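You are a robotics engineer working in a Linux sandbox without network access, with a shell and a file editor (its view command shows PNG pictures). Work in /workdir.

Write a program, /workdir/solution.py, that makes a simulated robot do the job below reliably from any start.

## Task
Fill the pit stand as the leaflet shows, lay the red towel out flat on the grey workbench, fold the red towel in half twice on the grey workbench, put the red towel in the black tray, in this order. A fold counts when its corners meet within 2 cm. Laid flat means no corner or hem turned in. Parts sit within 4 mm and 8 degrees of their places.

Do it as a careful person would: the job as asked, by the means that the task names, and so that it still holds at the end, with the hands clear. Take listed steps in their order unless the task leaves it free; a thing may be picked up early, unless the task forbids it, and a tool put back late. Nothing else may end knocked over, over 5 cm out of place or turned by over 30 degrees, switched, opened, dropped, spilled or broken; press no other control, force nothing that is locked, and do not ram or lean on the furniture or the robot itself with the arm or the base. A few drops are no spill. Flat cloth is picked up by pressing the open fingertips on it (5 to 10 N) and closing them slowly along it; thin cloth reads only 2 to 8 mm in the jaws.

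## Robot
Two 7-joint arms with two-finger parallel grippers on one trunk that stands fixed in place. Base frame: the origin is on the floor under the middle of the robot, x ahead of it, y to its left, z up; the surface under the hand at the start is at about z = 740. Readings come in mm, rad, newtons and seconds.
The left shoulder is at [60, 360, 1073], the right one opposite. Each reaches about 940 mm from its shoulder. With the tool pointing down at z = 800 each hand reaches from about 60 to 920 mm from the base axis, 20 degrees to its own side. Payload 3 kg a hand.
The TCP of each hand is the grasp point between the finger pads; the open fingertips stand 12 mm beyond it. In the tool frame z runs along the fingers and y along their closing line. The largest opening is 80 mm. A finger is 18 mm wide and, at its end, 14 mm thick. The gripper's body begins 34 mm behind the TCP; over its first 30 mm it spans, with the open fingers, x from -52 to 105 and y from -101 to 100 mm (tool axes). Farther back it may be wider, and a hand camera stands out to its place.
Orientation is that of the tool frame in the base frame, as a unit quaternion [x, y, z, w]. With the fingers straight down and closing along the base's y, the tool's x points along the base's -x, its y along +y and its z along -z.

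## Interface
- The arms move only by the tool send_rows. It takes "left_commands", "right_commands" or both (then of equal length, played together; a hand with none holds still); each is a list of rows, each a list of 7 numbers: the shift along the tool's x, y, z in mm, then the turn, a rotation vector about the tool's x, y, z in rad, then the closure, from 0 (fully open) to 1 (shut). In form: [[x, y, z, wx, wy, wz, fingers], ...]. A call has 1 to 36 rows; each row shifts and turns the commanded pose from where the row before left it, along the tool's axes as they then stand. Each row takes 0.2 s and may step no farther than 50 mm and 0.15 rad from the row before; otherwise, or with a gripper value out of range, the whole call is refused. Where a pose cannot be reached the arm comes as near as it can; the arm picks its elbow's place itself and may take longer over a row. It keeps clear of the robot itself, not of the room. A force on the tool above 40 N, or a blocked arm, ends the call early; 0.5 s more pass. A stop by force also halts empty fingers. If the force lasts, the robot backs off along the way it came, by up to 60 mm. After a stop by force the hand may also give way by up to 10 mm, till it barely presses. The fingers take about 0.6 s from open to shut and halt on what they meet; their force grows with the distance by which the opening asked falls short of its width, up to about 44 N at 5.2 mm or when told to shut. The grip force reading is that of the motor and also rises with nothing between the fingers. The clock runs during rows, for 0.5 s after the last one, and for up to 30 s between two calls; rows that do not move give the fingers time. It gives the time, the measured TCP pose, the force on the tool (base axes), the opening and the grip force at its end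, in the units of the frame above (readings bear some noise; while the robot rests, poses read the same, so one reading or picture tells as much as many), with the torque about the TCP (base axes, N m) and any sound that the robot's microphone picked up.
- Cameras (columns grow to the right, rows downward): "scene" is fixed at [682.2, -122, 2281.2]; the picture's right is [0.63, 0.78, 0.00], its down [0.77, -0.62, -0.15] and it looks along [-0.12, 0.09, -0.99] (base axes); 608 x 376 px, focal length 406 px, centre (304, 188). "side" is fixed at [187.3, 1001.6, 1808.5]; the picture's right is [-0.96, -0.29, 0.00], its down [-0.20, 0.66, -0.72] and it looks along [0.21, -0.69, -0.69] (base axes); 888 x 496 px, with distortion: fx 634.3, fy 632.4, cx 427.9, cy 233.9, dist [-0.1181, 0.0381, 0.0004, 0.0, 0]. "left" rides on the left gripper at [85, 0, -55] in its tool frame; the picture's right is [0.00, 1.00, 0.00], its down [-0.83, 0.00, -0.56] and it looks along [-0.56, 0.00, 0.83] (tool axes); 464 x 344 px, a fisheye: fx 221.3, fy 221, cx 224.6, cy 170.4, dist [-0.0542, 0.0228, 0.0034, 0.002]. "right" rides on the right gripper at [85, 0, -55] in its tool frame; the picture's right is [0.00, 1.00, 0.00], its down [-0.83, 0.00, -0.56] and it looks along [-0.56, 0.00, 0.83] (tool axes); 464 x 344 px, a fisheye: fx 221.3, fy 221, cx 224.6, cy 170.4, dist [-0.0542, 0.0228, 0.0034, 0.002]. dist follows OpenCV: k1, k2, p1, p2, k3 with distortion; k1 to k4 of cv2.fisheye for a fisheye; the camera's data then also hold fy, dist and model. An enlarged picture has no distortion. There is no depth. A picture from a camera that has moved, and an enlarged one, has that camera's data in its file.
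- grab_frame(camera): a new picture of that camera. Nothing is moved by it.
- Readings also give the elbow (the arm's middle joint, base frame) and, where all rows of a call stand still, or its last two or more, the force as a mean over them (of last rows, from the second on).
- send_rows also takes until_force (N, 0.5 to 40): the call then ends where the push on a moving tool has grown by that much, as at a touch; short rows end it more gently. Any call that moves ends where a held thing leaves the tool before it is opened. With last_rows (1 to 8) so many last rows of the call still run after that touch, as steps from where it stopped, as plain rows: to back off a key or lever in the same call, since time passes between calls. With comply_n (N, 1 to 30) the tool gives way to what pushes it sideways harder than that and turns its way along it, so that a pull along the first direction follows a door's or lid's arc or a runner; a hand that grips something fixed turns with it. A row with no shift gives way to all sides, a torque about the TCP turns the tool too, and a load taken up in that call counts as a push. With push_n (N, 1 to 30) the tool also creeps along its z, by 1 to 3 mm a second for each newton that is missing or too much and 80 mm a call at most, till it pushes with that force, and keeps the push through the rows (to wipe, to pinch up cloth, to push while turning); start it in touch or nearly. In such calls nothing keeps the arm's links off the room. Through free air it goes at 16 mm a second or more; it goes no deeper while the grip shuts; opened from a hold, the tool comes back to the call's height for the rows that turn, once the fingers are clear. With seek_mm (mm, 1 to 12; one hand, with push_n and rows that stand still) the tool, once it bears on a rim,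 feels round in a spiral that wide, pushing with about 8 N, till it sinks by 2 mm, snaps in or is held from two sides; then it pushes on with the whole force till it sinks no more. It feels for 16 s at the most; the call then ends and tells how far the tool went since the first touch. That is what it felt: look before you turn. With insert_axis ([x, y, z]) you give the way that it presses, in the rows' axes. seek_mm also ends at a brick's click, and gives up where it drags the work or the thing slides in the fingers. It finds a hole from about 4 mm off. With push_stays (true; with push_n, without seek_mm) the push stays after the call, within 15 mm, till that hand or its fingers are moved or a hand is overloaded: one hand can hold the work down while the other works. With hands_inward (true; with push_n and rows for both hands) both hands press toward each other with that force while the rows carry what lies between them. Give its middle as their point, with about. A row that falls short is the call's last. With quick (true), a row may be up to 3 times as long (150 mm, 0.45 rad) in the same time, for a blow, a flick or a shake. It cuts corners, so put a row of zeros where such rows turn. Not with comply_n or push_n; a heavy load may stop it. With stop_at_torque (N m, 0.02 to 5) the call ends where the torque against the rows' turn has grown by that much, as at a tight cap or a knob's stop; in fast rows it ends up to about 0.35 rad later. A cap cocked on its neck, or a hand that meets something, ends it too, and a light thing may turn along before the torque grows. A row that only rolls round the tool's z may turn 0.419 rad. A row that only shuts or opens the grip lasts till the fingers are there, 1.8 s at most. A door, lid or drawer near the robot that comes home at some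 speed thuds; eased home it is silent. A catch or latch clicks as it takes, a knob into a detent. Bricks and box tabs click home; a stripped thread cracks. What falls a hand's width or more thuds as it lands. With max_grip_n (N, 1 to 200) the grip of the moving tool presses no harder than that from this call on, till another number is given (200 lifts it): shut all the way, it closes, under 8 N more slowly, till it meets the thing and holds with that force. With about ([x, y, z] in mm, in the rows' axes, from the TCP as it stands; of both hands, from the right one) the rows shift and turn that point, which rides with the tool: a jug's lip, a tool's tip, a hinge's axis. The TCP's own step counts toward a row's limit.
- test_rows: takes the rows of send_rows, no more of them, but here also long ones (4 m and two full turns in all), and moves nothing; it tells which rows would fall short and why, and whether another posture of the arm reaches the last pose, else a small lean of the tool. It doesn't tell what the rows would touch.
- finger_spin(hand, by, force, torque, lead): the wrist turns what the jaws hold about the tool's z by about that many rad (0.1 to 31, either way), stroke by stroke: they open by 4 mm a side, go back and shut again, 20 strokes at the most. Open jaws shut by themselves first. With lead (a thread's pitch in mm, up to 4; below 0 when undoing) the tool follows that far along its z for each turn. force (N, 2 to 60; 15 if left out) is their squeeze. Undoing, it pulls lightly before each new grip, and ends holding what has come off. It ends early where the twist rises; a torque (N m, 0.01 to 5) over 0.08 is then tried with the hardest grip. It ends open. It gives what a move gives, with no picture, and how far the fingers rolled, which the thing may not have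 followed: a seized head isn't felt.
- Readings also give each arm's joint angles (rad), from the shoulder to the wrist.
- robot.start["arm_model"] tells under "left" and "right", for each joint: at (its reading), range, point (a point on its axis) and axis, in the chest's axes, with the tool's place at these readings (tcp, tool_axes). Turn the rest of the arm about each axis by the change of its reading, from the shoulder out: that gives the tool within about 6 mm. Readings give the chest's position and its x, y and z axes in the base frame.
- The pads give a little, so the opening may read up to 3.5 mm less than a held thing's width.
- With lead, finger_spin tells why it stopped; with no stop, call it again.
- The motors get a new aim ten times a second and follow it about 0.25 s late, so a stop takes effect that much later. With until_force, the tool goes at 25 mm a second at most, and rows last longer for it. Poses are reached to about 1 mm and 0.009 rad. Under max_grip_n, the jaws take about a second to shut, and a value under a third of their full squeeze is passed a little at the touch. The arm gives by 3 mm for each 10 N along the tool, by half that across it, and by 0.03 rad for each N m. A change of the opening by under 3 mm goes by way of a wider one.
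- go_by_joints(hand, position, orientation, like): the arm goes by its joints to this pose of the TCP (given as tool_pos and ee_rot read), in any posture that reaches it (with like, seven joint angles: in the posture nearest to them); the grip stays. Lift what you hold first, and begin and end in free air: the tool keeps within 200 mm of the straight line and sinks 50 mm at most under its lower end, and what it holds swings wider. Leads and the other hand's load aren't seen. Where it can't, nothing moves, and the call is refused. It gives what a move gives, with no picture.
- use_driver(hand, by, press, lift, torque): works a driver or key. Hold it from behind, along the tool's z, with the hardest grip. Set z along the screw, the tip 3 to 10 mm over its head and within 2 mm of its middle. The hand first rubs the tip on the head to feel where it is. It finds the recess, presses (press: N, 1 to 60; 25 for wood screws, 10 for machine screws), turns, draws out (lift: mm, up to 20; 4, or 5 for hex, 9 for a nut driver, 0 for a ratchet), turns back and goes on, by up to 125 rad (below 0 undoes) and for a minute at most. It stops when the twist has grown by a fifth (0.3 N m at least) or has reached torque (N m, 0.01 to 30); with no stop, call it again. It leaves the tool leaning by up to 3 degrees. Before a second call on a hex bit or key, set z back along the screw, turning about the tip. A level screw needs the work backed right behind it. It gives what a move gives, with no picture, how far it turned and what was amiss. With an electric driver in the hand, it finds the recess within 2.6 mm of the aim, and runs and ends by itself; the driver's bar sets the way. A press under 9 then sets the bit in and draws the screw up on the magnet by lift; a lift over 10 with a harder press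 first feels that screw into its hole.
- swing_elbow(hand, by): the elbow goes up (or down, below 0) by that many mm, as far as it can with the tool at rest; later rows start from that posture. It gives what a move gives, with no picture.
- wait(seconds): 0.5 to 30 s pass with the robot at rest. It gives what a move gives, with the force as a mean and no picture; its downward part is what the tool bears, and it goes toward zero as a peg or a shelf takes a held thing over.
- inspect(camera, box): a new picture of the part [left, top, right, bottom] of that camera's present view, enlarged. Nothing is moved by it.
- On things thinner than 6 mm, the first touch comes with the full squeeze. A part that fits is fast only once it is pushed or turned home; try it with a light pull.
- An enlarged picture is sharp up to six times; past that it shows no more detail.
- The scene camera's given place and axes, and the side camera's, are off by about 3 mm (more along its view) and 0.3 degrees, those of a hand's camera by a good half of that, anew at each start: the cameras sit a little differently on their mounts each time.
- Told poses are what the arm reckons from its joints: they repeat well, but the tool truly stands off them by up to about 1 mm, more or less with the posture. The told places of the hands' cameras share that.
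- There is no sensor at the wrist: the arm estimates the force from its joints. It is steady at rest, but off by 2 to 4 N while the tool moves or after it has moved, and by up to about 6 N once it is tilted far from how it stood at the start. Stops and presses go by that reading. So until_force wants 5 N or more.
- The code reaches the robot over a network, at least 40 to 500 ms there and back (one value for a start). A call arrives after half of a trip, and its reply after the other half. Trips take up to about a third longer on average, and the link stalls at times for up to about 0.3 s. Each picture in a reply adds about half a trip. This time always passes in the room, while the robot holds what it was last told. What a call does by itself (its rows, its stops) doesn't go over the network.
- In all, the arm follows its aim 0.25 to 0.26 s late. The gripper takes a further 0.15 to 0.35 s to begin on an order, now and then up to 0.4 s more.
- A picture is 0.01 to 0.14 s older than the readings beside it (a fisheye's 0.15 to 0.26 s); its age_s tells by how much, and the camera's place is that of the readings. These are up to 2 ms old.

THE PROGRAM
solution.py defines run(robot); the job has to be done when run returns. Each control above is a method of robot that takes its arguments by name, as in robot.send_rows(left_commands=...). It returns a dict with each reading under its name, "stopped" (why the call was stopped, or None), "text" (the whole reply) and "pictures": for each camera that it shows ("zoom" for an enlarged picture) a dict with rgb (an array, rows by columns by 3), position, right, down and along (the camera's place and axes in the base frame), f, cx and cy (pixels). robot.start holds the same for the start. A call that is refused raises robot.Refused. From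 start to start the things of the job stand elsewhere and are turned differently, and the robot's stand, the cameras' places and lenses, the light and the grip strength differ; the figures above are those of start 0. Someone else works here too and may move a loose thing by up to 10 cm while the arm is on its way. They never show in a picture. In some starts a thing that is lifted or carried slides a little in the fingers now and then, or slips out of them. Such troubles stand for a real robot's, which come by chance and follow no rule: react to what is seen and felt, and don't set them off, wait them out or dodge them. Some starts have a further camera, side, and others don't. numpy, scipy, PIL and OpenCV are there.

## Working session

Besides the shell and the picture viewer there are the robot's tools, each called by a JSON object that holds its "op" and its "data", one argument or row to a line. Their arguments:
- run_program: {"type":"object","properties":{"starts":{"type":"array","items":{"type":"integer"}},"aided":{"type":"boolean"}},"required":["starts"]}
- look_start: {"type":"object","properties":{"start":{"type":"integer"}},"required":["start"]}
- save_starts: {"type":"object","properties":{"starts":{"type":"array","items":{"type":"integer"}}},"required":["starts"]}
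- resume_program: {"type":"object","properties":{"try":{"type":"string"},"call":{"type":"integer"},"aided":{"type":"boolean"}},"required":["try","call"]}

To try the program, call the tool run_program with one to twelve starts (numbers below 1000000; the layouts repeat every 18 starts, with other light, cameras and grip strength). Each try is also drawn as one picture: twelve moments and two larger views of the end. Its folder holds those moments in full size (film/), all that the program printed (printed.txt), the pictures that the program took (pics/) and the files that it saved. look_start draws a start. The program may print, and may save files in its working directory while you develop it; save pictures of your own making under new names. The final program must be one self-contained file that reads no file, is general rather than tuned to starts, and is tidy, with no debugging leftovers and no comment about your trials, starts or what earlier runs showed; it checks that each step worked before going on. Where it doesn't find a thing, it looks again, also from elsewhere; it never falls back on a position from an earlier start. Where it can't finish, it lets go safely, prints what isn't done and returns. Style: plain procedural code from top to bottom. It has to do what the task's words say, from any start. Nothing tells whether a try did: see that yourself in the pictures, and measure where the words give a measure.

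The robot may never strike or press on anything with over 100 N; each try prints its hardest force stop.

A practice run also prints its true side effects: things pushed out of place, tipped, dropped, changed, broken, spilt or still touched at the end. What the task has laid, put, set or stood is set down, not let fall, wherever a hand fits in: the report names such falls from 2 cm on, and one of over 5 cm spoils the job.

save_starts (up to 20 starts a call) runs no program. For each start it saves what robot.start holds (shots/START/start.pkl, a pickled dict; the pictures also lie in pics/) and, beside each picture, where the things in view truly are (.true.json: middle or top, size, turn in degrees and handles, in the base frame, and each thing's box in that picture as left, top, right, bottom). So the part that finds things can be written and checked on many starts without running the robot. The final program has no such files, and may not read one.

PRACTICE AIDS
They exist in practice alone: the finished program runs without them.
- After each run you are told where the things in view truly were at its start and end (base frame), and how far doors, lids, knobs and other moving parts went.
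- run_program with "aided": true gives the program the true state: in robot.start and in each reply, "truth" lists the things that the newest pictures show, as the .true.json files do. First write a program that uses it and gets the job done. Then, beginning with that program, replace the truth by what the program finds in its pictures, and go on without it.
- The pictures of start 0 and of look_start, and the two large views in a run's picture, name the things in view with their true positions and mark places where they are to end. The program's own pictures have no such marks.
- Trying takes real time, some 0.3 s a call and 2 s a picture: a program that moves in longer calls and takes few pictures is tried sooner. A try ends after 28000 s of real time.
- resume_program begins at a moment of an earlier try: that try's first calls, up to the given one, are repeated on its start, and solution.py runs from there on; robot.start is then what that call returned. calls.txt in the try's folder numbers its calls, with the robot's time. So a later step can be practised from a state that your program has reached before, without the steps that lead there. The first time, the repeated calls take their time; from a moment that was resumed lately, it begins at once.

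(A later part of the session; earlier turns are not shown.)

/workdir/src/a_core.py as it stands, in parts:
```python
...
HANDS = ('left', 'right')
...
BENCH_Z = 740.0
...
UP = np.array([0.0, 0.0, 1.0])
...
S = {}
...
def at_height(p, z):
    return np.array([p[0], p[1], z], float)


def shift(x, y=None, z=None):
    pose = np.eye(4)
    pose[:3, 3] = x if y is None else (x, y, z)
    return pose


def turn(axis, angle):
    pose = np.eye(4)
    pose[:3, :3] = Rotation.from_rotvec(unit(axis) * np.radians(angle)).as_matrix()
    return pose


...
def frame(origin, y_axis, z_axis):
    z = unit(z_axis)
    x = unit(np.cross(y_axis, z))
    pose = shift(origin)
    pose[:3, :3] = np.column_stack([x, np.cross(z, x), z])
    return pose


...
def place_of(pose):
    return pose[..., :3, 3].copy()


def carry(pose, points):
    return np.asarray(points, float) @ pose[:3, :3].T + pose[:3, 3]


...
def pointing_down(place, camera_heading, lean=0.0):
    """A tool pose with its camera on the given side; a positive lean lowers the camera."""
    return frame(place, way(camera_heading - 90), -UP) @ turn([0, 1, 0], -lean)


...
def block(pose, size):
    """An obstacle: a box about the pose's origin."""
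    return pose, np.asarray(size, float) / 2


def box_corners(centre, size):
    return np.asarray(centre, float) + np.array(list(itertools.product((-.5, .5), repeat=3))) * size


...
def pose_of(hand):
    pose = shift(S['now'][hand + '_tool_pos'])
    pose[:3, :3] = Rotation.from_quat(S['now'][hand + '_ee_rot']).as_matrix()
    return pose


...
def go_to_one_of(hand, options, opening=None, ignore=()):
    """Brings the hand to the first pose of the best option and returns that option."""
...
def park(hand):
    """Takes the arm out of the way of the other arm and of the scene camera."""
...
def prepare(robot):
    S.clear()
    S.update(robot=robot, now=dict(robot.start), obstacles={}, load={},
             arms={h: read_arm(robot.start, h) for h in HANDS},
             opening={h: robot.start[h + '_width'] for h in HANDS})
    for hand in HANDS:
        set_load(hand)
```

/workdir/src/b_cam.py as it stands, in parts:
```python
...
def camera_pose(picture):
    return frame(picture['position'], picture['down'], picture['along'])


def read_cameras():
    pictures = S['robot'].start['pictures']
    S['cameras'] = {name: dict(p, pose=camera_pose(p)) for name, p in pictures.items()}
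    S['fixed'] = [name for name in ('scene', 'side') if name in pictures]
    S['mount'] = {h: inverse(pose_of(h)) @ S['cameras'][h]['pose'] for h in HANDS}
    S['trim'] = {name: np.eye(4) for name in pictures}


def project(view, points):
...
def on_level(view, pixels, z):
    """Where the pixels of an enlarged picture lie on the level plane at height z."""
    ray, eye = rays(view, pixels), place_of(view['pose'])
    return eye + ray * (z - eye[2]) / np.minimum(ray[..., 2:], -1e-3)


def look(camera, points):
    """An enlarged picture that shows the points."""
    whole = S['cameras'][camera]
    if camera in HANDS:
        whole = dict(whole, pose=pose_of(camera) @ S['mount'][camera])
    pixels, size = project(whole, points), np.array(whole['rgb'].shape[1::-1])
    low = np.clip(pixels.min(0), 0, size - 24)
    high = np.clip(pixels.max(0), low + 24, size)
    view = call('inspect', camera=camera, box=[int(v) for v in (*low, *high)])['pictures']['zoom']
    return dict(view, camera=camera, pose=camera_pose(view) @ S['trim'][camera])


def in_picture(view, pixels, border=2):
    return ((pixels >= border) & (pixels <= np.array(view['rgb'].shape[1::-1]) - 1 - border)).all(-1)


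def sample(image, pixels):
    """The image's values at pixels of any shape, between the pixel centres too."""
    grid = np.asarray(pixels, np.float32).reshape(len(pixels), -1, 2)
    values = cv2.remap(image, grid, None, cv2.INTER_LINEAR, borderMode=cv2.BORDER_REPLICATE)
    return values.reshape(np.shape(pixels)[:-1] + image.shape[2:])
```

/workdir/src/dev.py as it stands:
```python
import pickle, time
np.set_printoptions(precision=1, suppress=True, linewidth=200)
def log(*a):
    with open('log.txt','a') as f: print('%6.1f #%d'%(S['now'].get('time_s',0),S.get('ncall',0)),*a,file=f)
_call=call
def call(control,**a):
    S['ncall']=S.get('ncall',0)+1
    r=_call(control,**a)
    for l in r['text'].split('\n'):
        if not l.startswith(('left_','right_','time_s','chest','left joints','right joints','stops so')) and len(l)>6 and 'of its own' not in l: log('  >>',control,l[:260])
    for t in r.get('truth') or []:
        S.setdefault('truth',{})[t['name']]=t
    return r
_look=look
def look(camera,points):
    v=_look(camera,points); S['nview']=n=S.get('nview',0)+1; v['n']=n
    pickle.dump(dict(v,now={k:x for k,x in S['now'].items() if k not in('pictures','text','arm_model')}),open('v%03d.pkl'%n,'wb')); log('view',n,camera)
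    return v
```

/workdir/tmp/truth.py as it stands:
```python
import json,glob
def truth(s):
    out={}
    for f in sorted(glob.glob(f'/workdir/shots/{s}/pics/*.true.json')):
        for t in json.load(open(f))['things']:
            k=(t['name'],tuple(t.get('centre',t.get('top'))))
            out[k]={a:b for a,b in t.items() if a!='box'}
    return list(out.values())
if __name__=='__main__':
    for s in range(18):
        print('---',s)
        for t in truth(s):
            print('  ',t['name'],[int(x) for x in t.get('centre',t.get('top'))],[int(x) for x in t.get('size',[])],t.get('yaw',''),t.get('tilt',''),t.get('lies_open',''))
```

View /workdir/tmp/a.png

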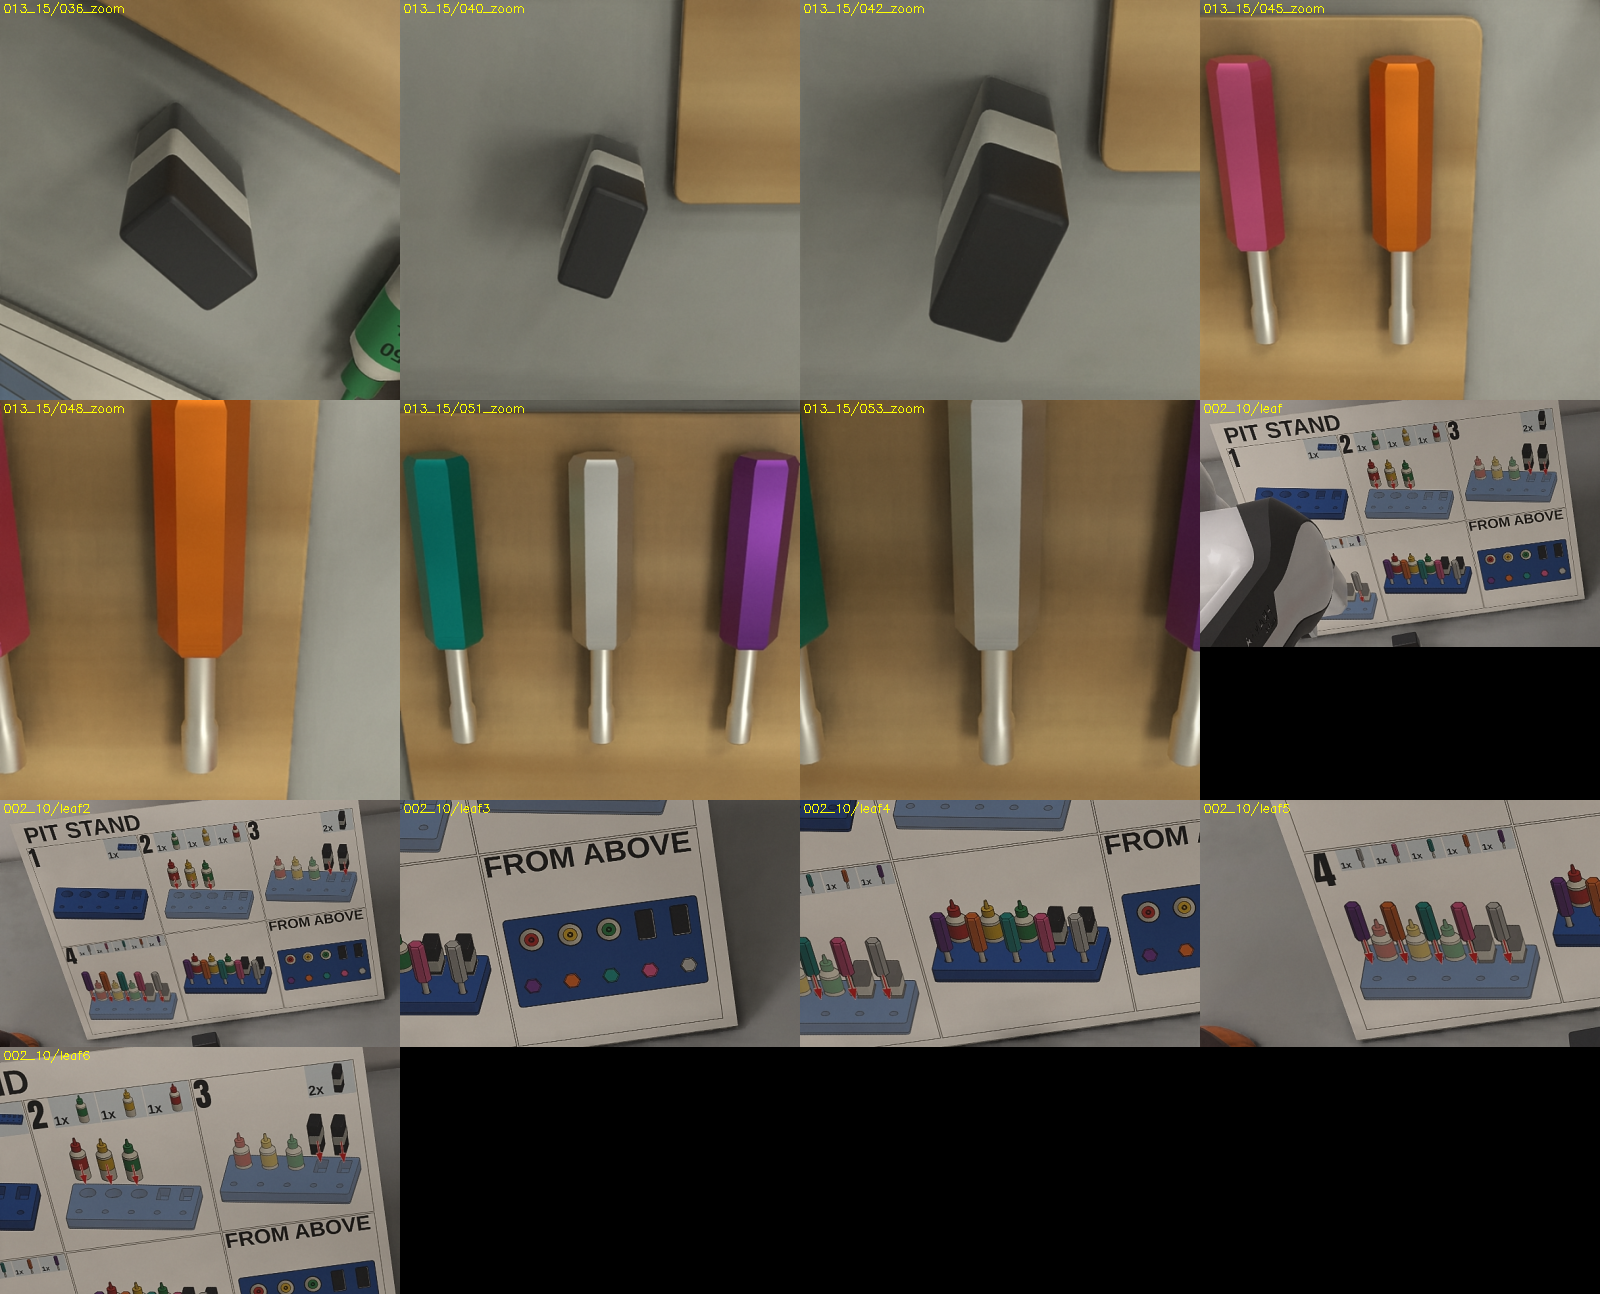

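```bash
cd /workdir && sed -i "s/opening={h: robot.start\[h + '_width'\] for h in HANDS})/opening={h: min(robot.start[h + '_width'], FULL_OPENING) for h in HANDS})/" src/a_core.py && cat > tmp/lib.py <<'E'
import pickle,time,json,sys,glob,os
sys.path.insert(0,'/workdir/tmp')
from truth import truth
def load(*parts):
    for p in parts: exec(compile(open(f'/workdir/src/{p}.py').read(),p,'exec'),globals())
load('a_core','b_cam')
np.set_printoptions(precision=2,suppress=True,linewidth=200)
def V(run,n): return pickle.load(open(f'/workdir/runs/{run}/v{n:03d}.pkl','rb'))
def rect(v,pose,xr,yr,res):
    xs=np.arange(xr[0],xr[1],res)+res/2; ys=np.arange(yr[1],yr[0],-res)-res/2
    g=np.stack(list(np.meshgrid(xs,ys))+[np.zeros((len(ys),len(xs)))],-1)
    return sample(v['rgb'],project(v,carry(pose,g)))[:,:,::-1].copy()
def grid(im,xr,yr,res,step=10):
    for x in range(int(np.ceil(xr[0]/step))*step,int(xr[1])+1,step):
        c=int((x-xr[0])/res); cv2.line(im,(c,0),(c,6),(0,255,255),1); cv2.putText(im,str(x),(c-8,18),0,.33,(0,255,255),1)
        for y in range(int(np.ceil(yr[0]/step))*step,int(yr[1])+1,step): cv2.circle(im,(c,int((yr[1]-y)/res)),1,(0,255,255),-1)
    for y in range(int(np.ceil(yr[0]/step))*step,int(yr[1])+1,step):
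        r=int((yr[1]-y)/res); cv2.putText(im,str(y),(0,r+4),0,.33,(0,255,255),1)
    return im
def show(ims,cols=3,name='a'):
    h=max(i.shape[0] for i in ims); w=max(i.shape[1] for i in ims); R=np.zeros((h*((len(ims)+cols-1)//cols),w*min(cols,len(ims)),3),np.uint8)
    for k,i in enumerate(ims):
        if i.ndim==2: i=np.dstack([i]*3)
        R[k//cols*h:k//cols*h+i.shape[0],k%cols*w:k%cols*w+i.shape[1]]=i
    cv2.imwrite(f'/workdir/tmp/{name}.png',R)
E
cat > tmp/m1.py <<'E'
exec(open('/workdir/tmp/lib.py').read())
P=shift(351,114,762)@turn(UP,-102)
ims=[grid(rect(V('013_start15',n),P,(-115,115),(-60,60),.28),(-115,115),(-60,60),.28) for n in (1,2,3,4)]
l=cv2.imread('runs/002_start10/leaf3.png'); ims.append(cv2.resize(l[135:320,145:490],None,fx=2.35,fy=2.3,interpolation=cv2.INTER_CUBIC))
l=cv2.imread('runs/002_start10/leaf4.png'); ims.append(cv2.resize(l[135:285,190:480],None,fx=2.8,fy=2.8,interpolation=cv2.INTER_CUBIC))
show(ims,2)
E
python3 tmp/m1.py
```

```text
(no output)
```

View /workdir/tmp/a.png

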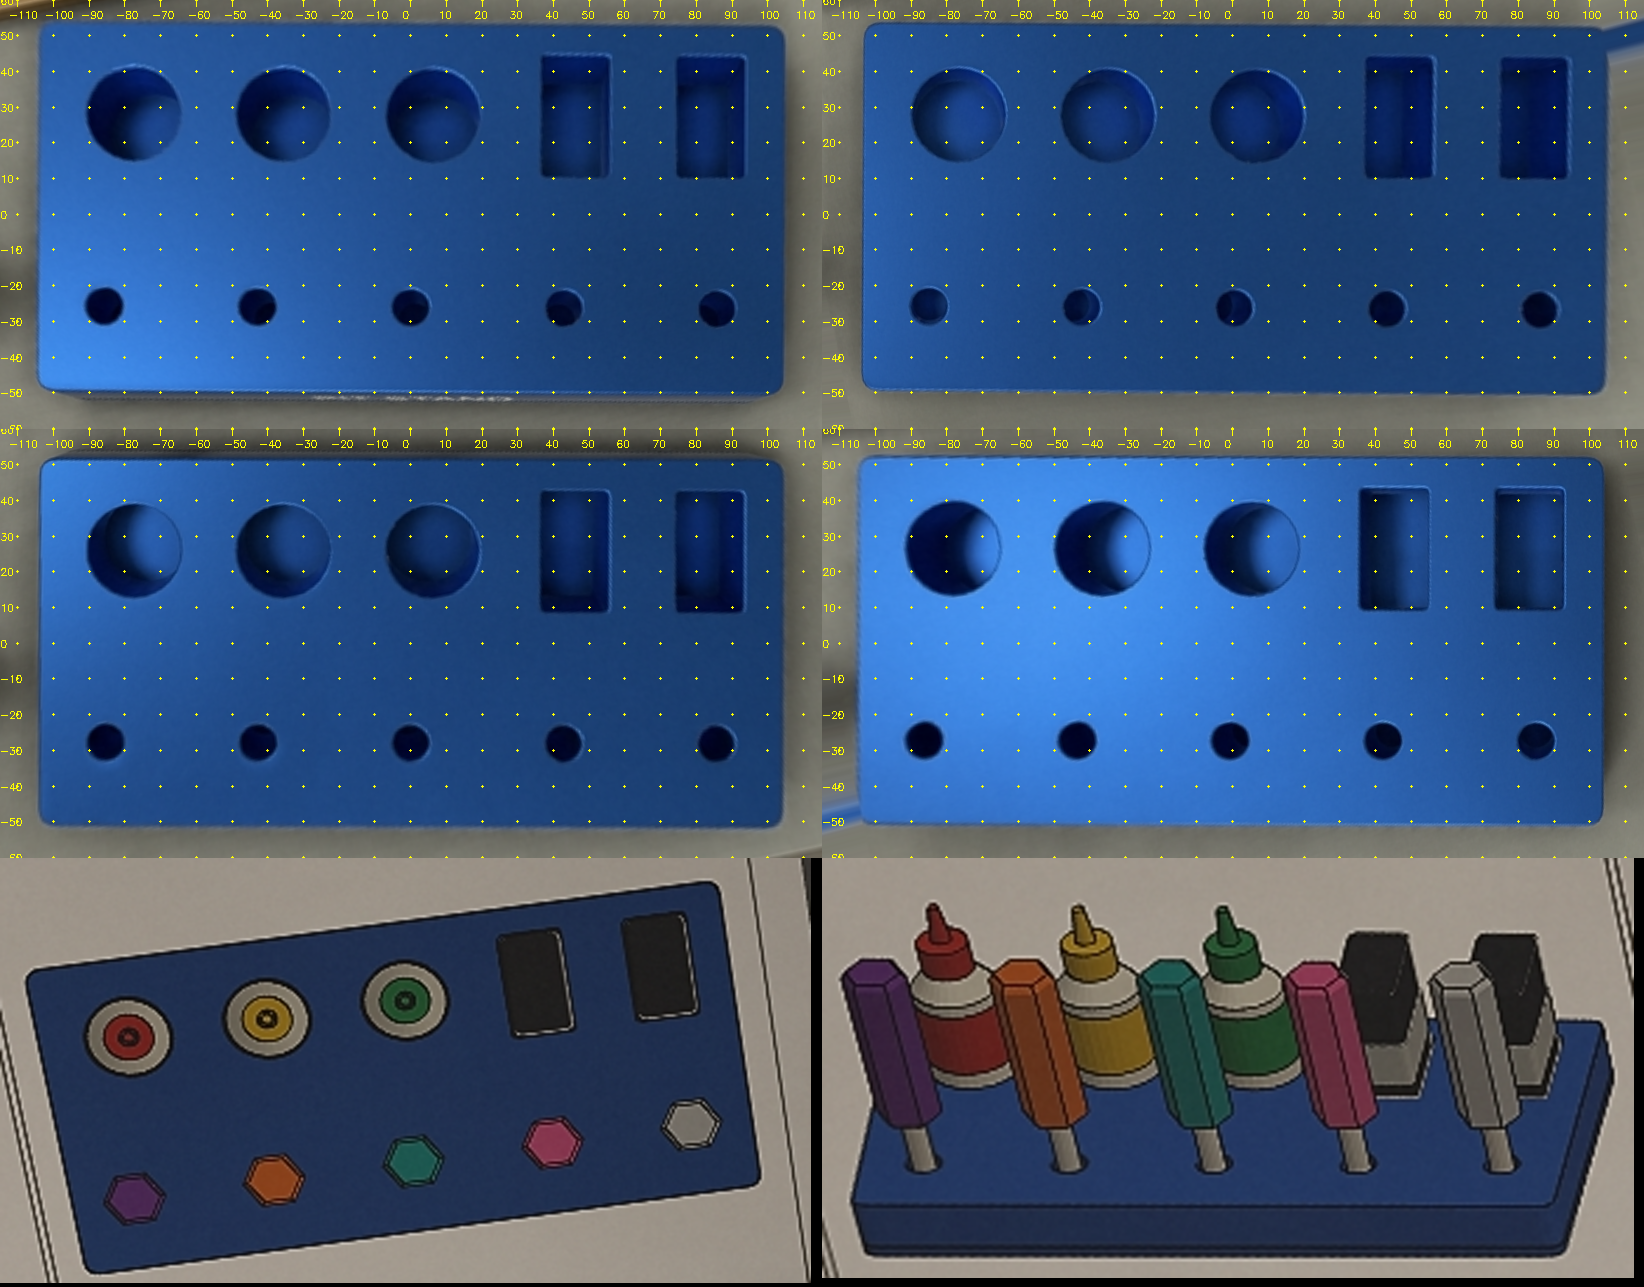

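```bash
cd /workdir && cat > tmp/m2.py <<'E'
exec(open('/workdir/tmp/lib.py').read())
ims=[]
def R(n,P,xr,yr,res=.14): ims.append(grid(rect(V('013_start15',n),P,xr,yr,res),xr,yr,res,5))
R(11,shift(670,334,752.5)@turn(UP,10),(-55,55),(-22,22))
R(10,shift(670,334,752.5)@turn(UP,10),(-55,55),(-22,22))
R(16,shift(496,286,754.2),(-55,55),(-22,22))
R(17,shift(496,286,754.2),(-55,55),(-22,22))
# battery side faces
B=shift(648,236,769)@turn(UP,-18)
R(13,B@shift(-9,0,0)@frame([0,0,0],[0,1,0],[-1,0,0]),(-55,55),(-22,22))
B=shift(614,44,769)@turn(UP,69)
R(15,B@shift(0,16.5,0)@frame([0,0,0],[1,0,0],[0,1,0]),(-55,55),(-22,22))
show(ims,2)
for s in range(18):
    st=pickle.load(open(f'shots/{s}/start.pkl','rb')); print(s,{k:(np.round(p['position']).tolist(),round(p['f'])) for k,p in st['pictures'].items() if k in('scene','side')},st['pictures']['left']['f'])
E
python3 tmp/m2.py
```

```text
0 {'scene': ([682.0, -122.0, 2281.0], 406), 'side': ([187.0, 1002.0, 1808.0], 634)} 221.3
1 {'scene': ([334.0, -207.0, 1907.0], 334), 'side': ([980.0, -552.0, 1694.0], 378)} 221.3
2 {'scene': ([321.0, -291.0, 1883.0], 341), 'side': ([10.0, 796.0, 1413.0], 581)} 221.3
3 {'scene': ([699.0, 298.0, 1852.0], 319), 'side': ([142.0, 790.0, 2023.0], 615)} 221.3
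4 {'scene': ([202.0, -287.0, 1874.0], 463), 'side': ([177.0, 770.0, 1480.0], 537)} 221.3
5 {'scene': ([132.0, -207.0, 1857.0], 397), 'side': ([93.0, 726.0, 1508.0], 497)} 221.3
6 {'scene': ([247.0, -6.0, 1928.0], 433), 'side': ([-282.0, 950.0, 1654.0], 634)} 221.3
7 {'scene': ([464.0, -144.0, 1957.0], 331), 'side': ([-79.0, 1045.0, 1666.0], 634)} 221.3
8 {'scene': ([665.0, 272.0, 2280.0], 482), 'side': ([124.0, 887.0, 1424.0], 561)} 221.3
9 {'scene': ([259.0, -312.0, 1847.0], 426), 'side': ([843.0, -426.0, 1717.0], 381)} 221.3
10 {'scene': ([28.0, 75.0, 1831.0], 516), 'side': ([-173.0, 1004.0, 1621.0], 634)} 221.3
11 {'scene': ([702.0, -422.0, 2222.0], 395), 'side': ([-94.0, 1041.0, 1619.0], 634)} 221.3
12 {'scene': ([987.0, 206.0, 2164.0], 500), 'side': ([464.0, 674.0, 1638.0], 502)} 221.3
13 {'scene': ([97.0, -326.0, 2222.0], 516), 'side': ([15.0, 752.0, 1468.0], 575)} 221.3
14 {'scene': ([119.0, -19.0, 1860.0], 421), 'side': ([929.0, 771.0, 1922.0], 605)} 221.3
15 {'scene': ([6.0, -362.0, 2198.0], 516), 'side': ([61.0, 710.0, 1464.0], 634)} 221.3
16 {'scene': ([276.0, -230.0, 1911.0], 405), 'side': ([-285.0, 884.0, 1646.0], 634)} 221.3
17 {'scene': ([138.0, -36.0, 1897.0], 448), 'side': ([207.0, 775.0, 1416.0], 558)} 221.3
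```

View /workdir/tmp/a.png

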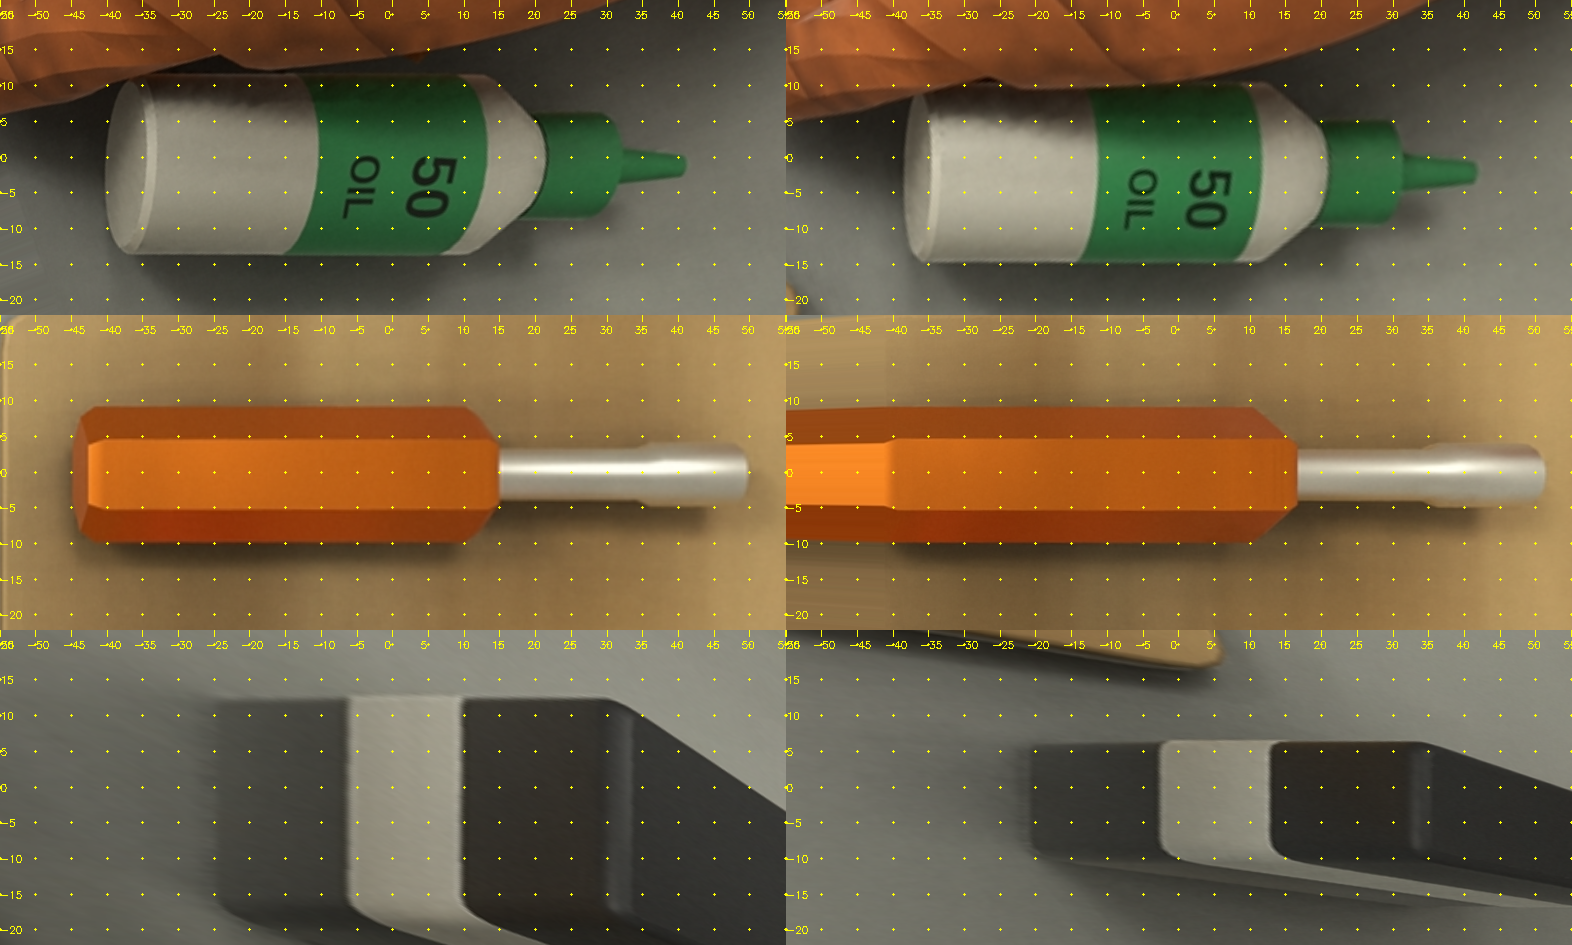

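```bash
cd /workdir
python3 - <<'E'
s=open('/workdir/src/b_cam.py').read()
a=s.index('def look('); b=s.index('def in_picture')
s=s[:a]+'''def box_about(camera, points):
    """The box of the camera's present view that holds the points."""
    whole = S['cameras'][camera]
    if camera in HANDS:
        whole = dict(whole, pose=pose_of(camera) @ S['mount'][camera])
    pixels, size = project(whole, points), np.array(whole['rgb'].shape[1::-1])
    low = np.clip(pixels.min(0), 0, size - 24)
    return low, np.clip(pixels.max(0), low + 24, size)


def enlarge(camera, low, high):
    view = call('inspect', camera=camera, box=[int(v) for v in (*low, *high)])['pictures']['zoom']
    return dict(view, camera=camera, pose=camera_pose(view))


def look(camera, points):
    """An enlarged picture that shows the points."""
    return enlarge(camera, *box_about(camera, points))


def chart(camera, low, high, zoom=3.0):
    """Enlarged pictures of a fixed camera, joined into a view straight down, 1 mm a pixel on the bench."""
    eye = place_of(S['cameras'][camera]['pose'])
    view = {'camera': camera, 'pose': frame(eye, [-1, 0, 0], -UP), 'f': eye[2] - BENCH_Z,
            'cx': high[1] - eye[1], 'cy': high[0] - eye[0]}
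    pixels = np.dstack(np.meshgrid(np.arange(high[1] - low[1]), np.arange(high[0] - low[0])))
    bench = on_level(view, pixels, BENCH_Z)
    view['rgb'] = np.zeros(bench.shape, np.uint8)
    first, last = box_about(camera, bench[::20, ::20].reshape(-1, 3))
    tile = np.array(S['cameras'][camera]['rgb'].shape[1::-1]) / zoom
    counts = np.ceil((last - first) / tile / 0.93).astype(int)
    for corner in itertools.product(*map(np.linspace, first, np.maximum(last - tile, 0), counts)):
        part = enlarge(camera, corner, np.minimum(corner + tile, tile * zoom))
        source = project(part, bench)
        shown = in_picture(part, source)
        view['rgb'][shown] = sample(part['rgb'], source)[shown]
    return view


'''+s[b:]
s=s.replace("    S['trim'] = {name: np.eye(4) for name in pictures}\n","")
open('/workdir/src/b_cam.py','w').write(s)
s=open('/workdir/src/dev.py').read()
s=s[:s.index('_look=look')]+'''def keep(v):
    S['nview']=n=S.get('nview',0)+1; v['n']=n
    pickle.dump(dict(v,truth=S.get('lasttruth'),now={k:x for k,x in S['now'].items() if k not in('pictures','text','arm_model','truth')}),open('v%03d.pkl'%n,'wb')); log('view',n,v['camera'])
    return v
_look=look; _chart=chart
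def look(*a,**k): return keep(_look(*a,**k))
def chart(*a,**k): return keep(_chart(*a,**k))
'''
s=s.replace("    for t in r.get('truth') or []:","    if r.get('truth'): S['lasttruth']=r['truth']\n    for t in r.get('truth') or []:")
open('/workdir/src/dev.py','w').write(s)
E
cat > src/x1.py <<'E'
def run(robot):
    prepare(robot); read_cameras()
    pickle.dump(robot.start,open('start.pkl','wb'))
    T=robot.start['truth']; b=[t for t in T if t['name']=='grey workbench'][0]['top']
    S['obstacles']['leaflet']=block(shift(b[0]+190,b[1]+160,870),(120,420,265))
    park('right'); park('left')
    chart('scene',(230,-250),(1080,720))
    def view(p,z,size):
        o=[{'poses':[pointing_down(at_height(p,z),a,l)],'cost':abs(l)/10} for a in range(0,360,45) for l in (0,-15,15,-30)]
        try: go_to_one_of('left',o)
        except Trouble as e: log(e); return
        look('left',box_corners(p,size))
    for t in T:
        if any(k in t['name'] for k in ('tube','battery','silver')): view(np.array(t['centre']),900,(100,100,70))
        if t['name']=='pit stand': view(np.array(t['centre']),930,(130,230,22))
    park('left')
    go_to_one_of('right',[{'poses':[pointing_down([150,-10,1000],a)],'cost':0} for a in (180,225,270)])
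    chart('scene',(230,-720),(1130,250),2.0)
E
./mk a_core b_cam dev x1
```

```text
(no output)
```

{"op": "run_program", "data": {
  "starts": [18],
  "aided": true
}}

```text
start 18: the program ran to its end; ended at 45 s after 33 calls; force stops 0; side effects: none; picture: runs/014_start18/film.png
truly, at the start (base frame, mm): pit stand middle [379.0, 261.0, 751.0], turned -93.0 degrees; red oil tube middle [669.0, 347.0, 785.0], turned -147.0 degrees; yellow oil tube middle [491.0, 424.0, 779.0], turned -97.0 degrees; green oil tube middle [648.0, 21.0, 779.0], turned -144.0 degrees; hard case battery middle [595.0, -4.0, 769.0], turned 101.0 degrees; hard case battery middle [709.0, 110.0, 769.0], turned 22.0 degrees; purple nut driver middle [546.0, 240.0, 754.0], turned -90.0 degrees; orange nut driver middle [546.0, 336.0, 754.0], turned -90.0 degrees; teal nut driver middle [546.0, 144.0, 754.0], turned -90.0 degrees; pink nut driver middle [546.0, 288.0, 754.0], turned -90.0 degrees; silver nut driver middle [546.0, 192.0, 754.0], turned -90.0 degrees; red towel middle [719.0, -340.0, 758.0], its own corners [[694.0, -332.0, 743.0], [641.0, -429.0, 743.0], [859.0, -381.0, 744.0], [698.0, -188.0, 744.0]], 38% lying open; grey workbench top [720.0, -10.0, 740.0], turned 90.0 degrees; towel tray top [439.0, -352.0, 744.0], turned -89.0 degrees; pit kit board middle [580.0, 240.0, 743.0], turned -90.0 degrees; pit stand leaflet middle [844.0, 145.0, 873.0], turned -90.0 degrees
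truly, at the end (base frame, mm): pit stand middle [379.0, 261.0, 751.0], turned -93.0 degrees; red oil tube middle [669.0, 347.0, 785.0], turned -147.0 degrees; yellow oil tube middle [491.0, 424.0, 779.0], turned -97.0 degrees; green oil tube middle [648.0, 21.0, 779.0], turned -144.0 degrees; hard case battery middle [595.0, -4.0, 769.0], turned 101.0 degrees; hard case battery middle [709.0, 110.0, 769.0], turned 22.0 degrees; purple nut driver middle [546.0, 240.0, 754.0], turned -90.0 degrees; orange nut driver middle [546.0, 336.0, 754.0], turned -90.0 degrees; teal nut driver middle [546.0, 144.0, 754.0], turned -90.0 degrees; pink nut driver middle [546.0, 288.0, 754.0], turned -90.0 degrees; silver nut driver middle [546.0, 192.0, 754.0], turned -90.0 degrees; red towel middle [719.0, -340.0, 758.0], its own corners [[694.0, -332.0, 743.0], [641.0, -429.0, 743.0], [859.0, -381.0, 744.0], [698.0, -188.0, 744.0]], 38% lying open; grey workbench top [720.0, -10.0, 740.0], turned 90.0 degrees; towel tray top [439.0, -352.0, 744.0], turned -89.0 degrees
```

```bash
cd /workdir && cat runs/014_start18/log.txt | tail -5; python3 - <<'E'
exec(open('/workdir/tmp/lib.py').read())
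show([V('014_start18',1)['rgb'][:,:,::-1],V('014_start18',9)['rgb'][:,:,::-1]],2)
E
```

```text
  24.4 #18 view 5 left
  26.1 #20 view 6 left
  28.8 #22 view 7 left
  31.4 #24 view 8 left
  43.0 #33 view 9 scene
```

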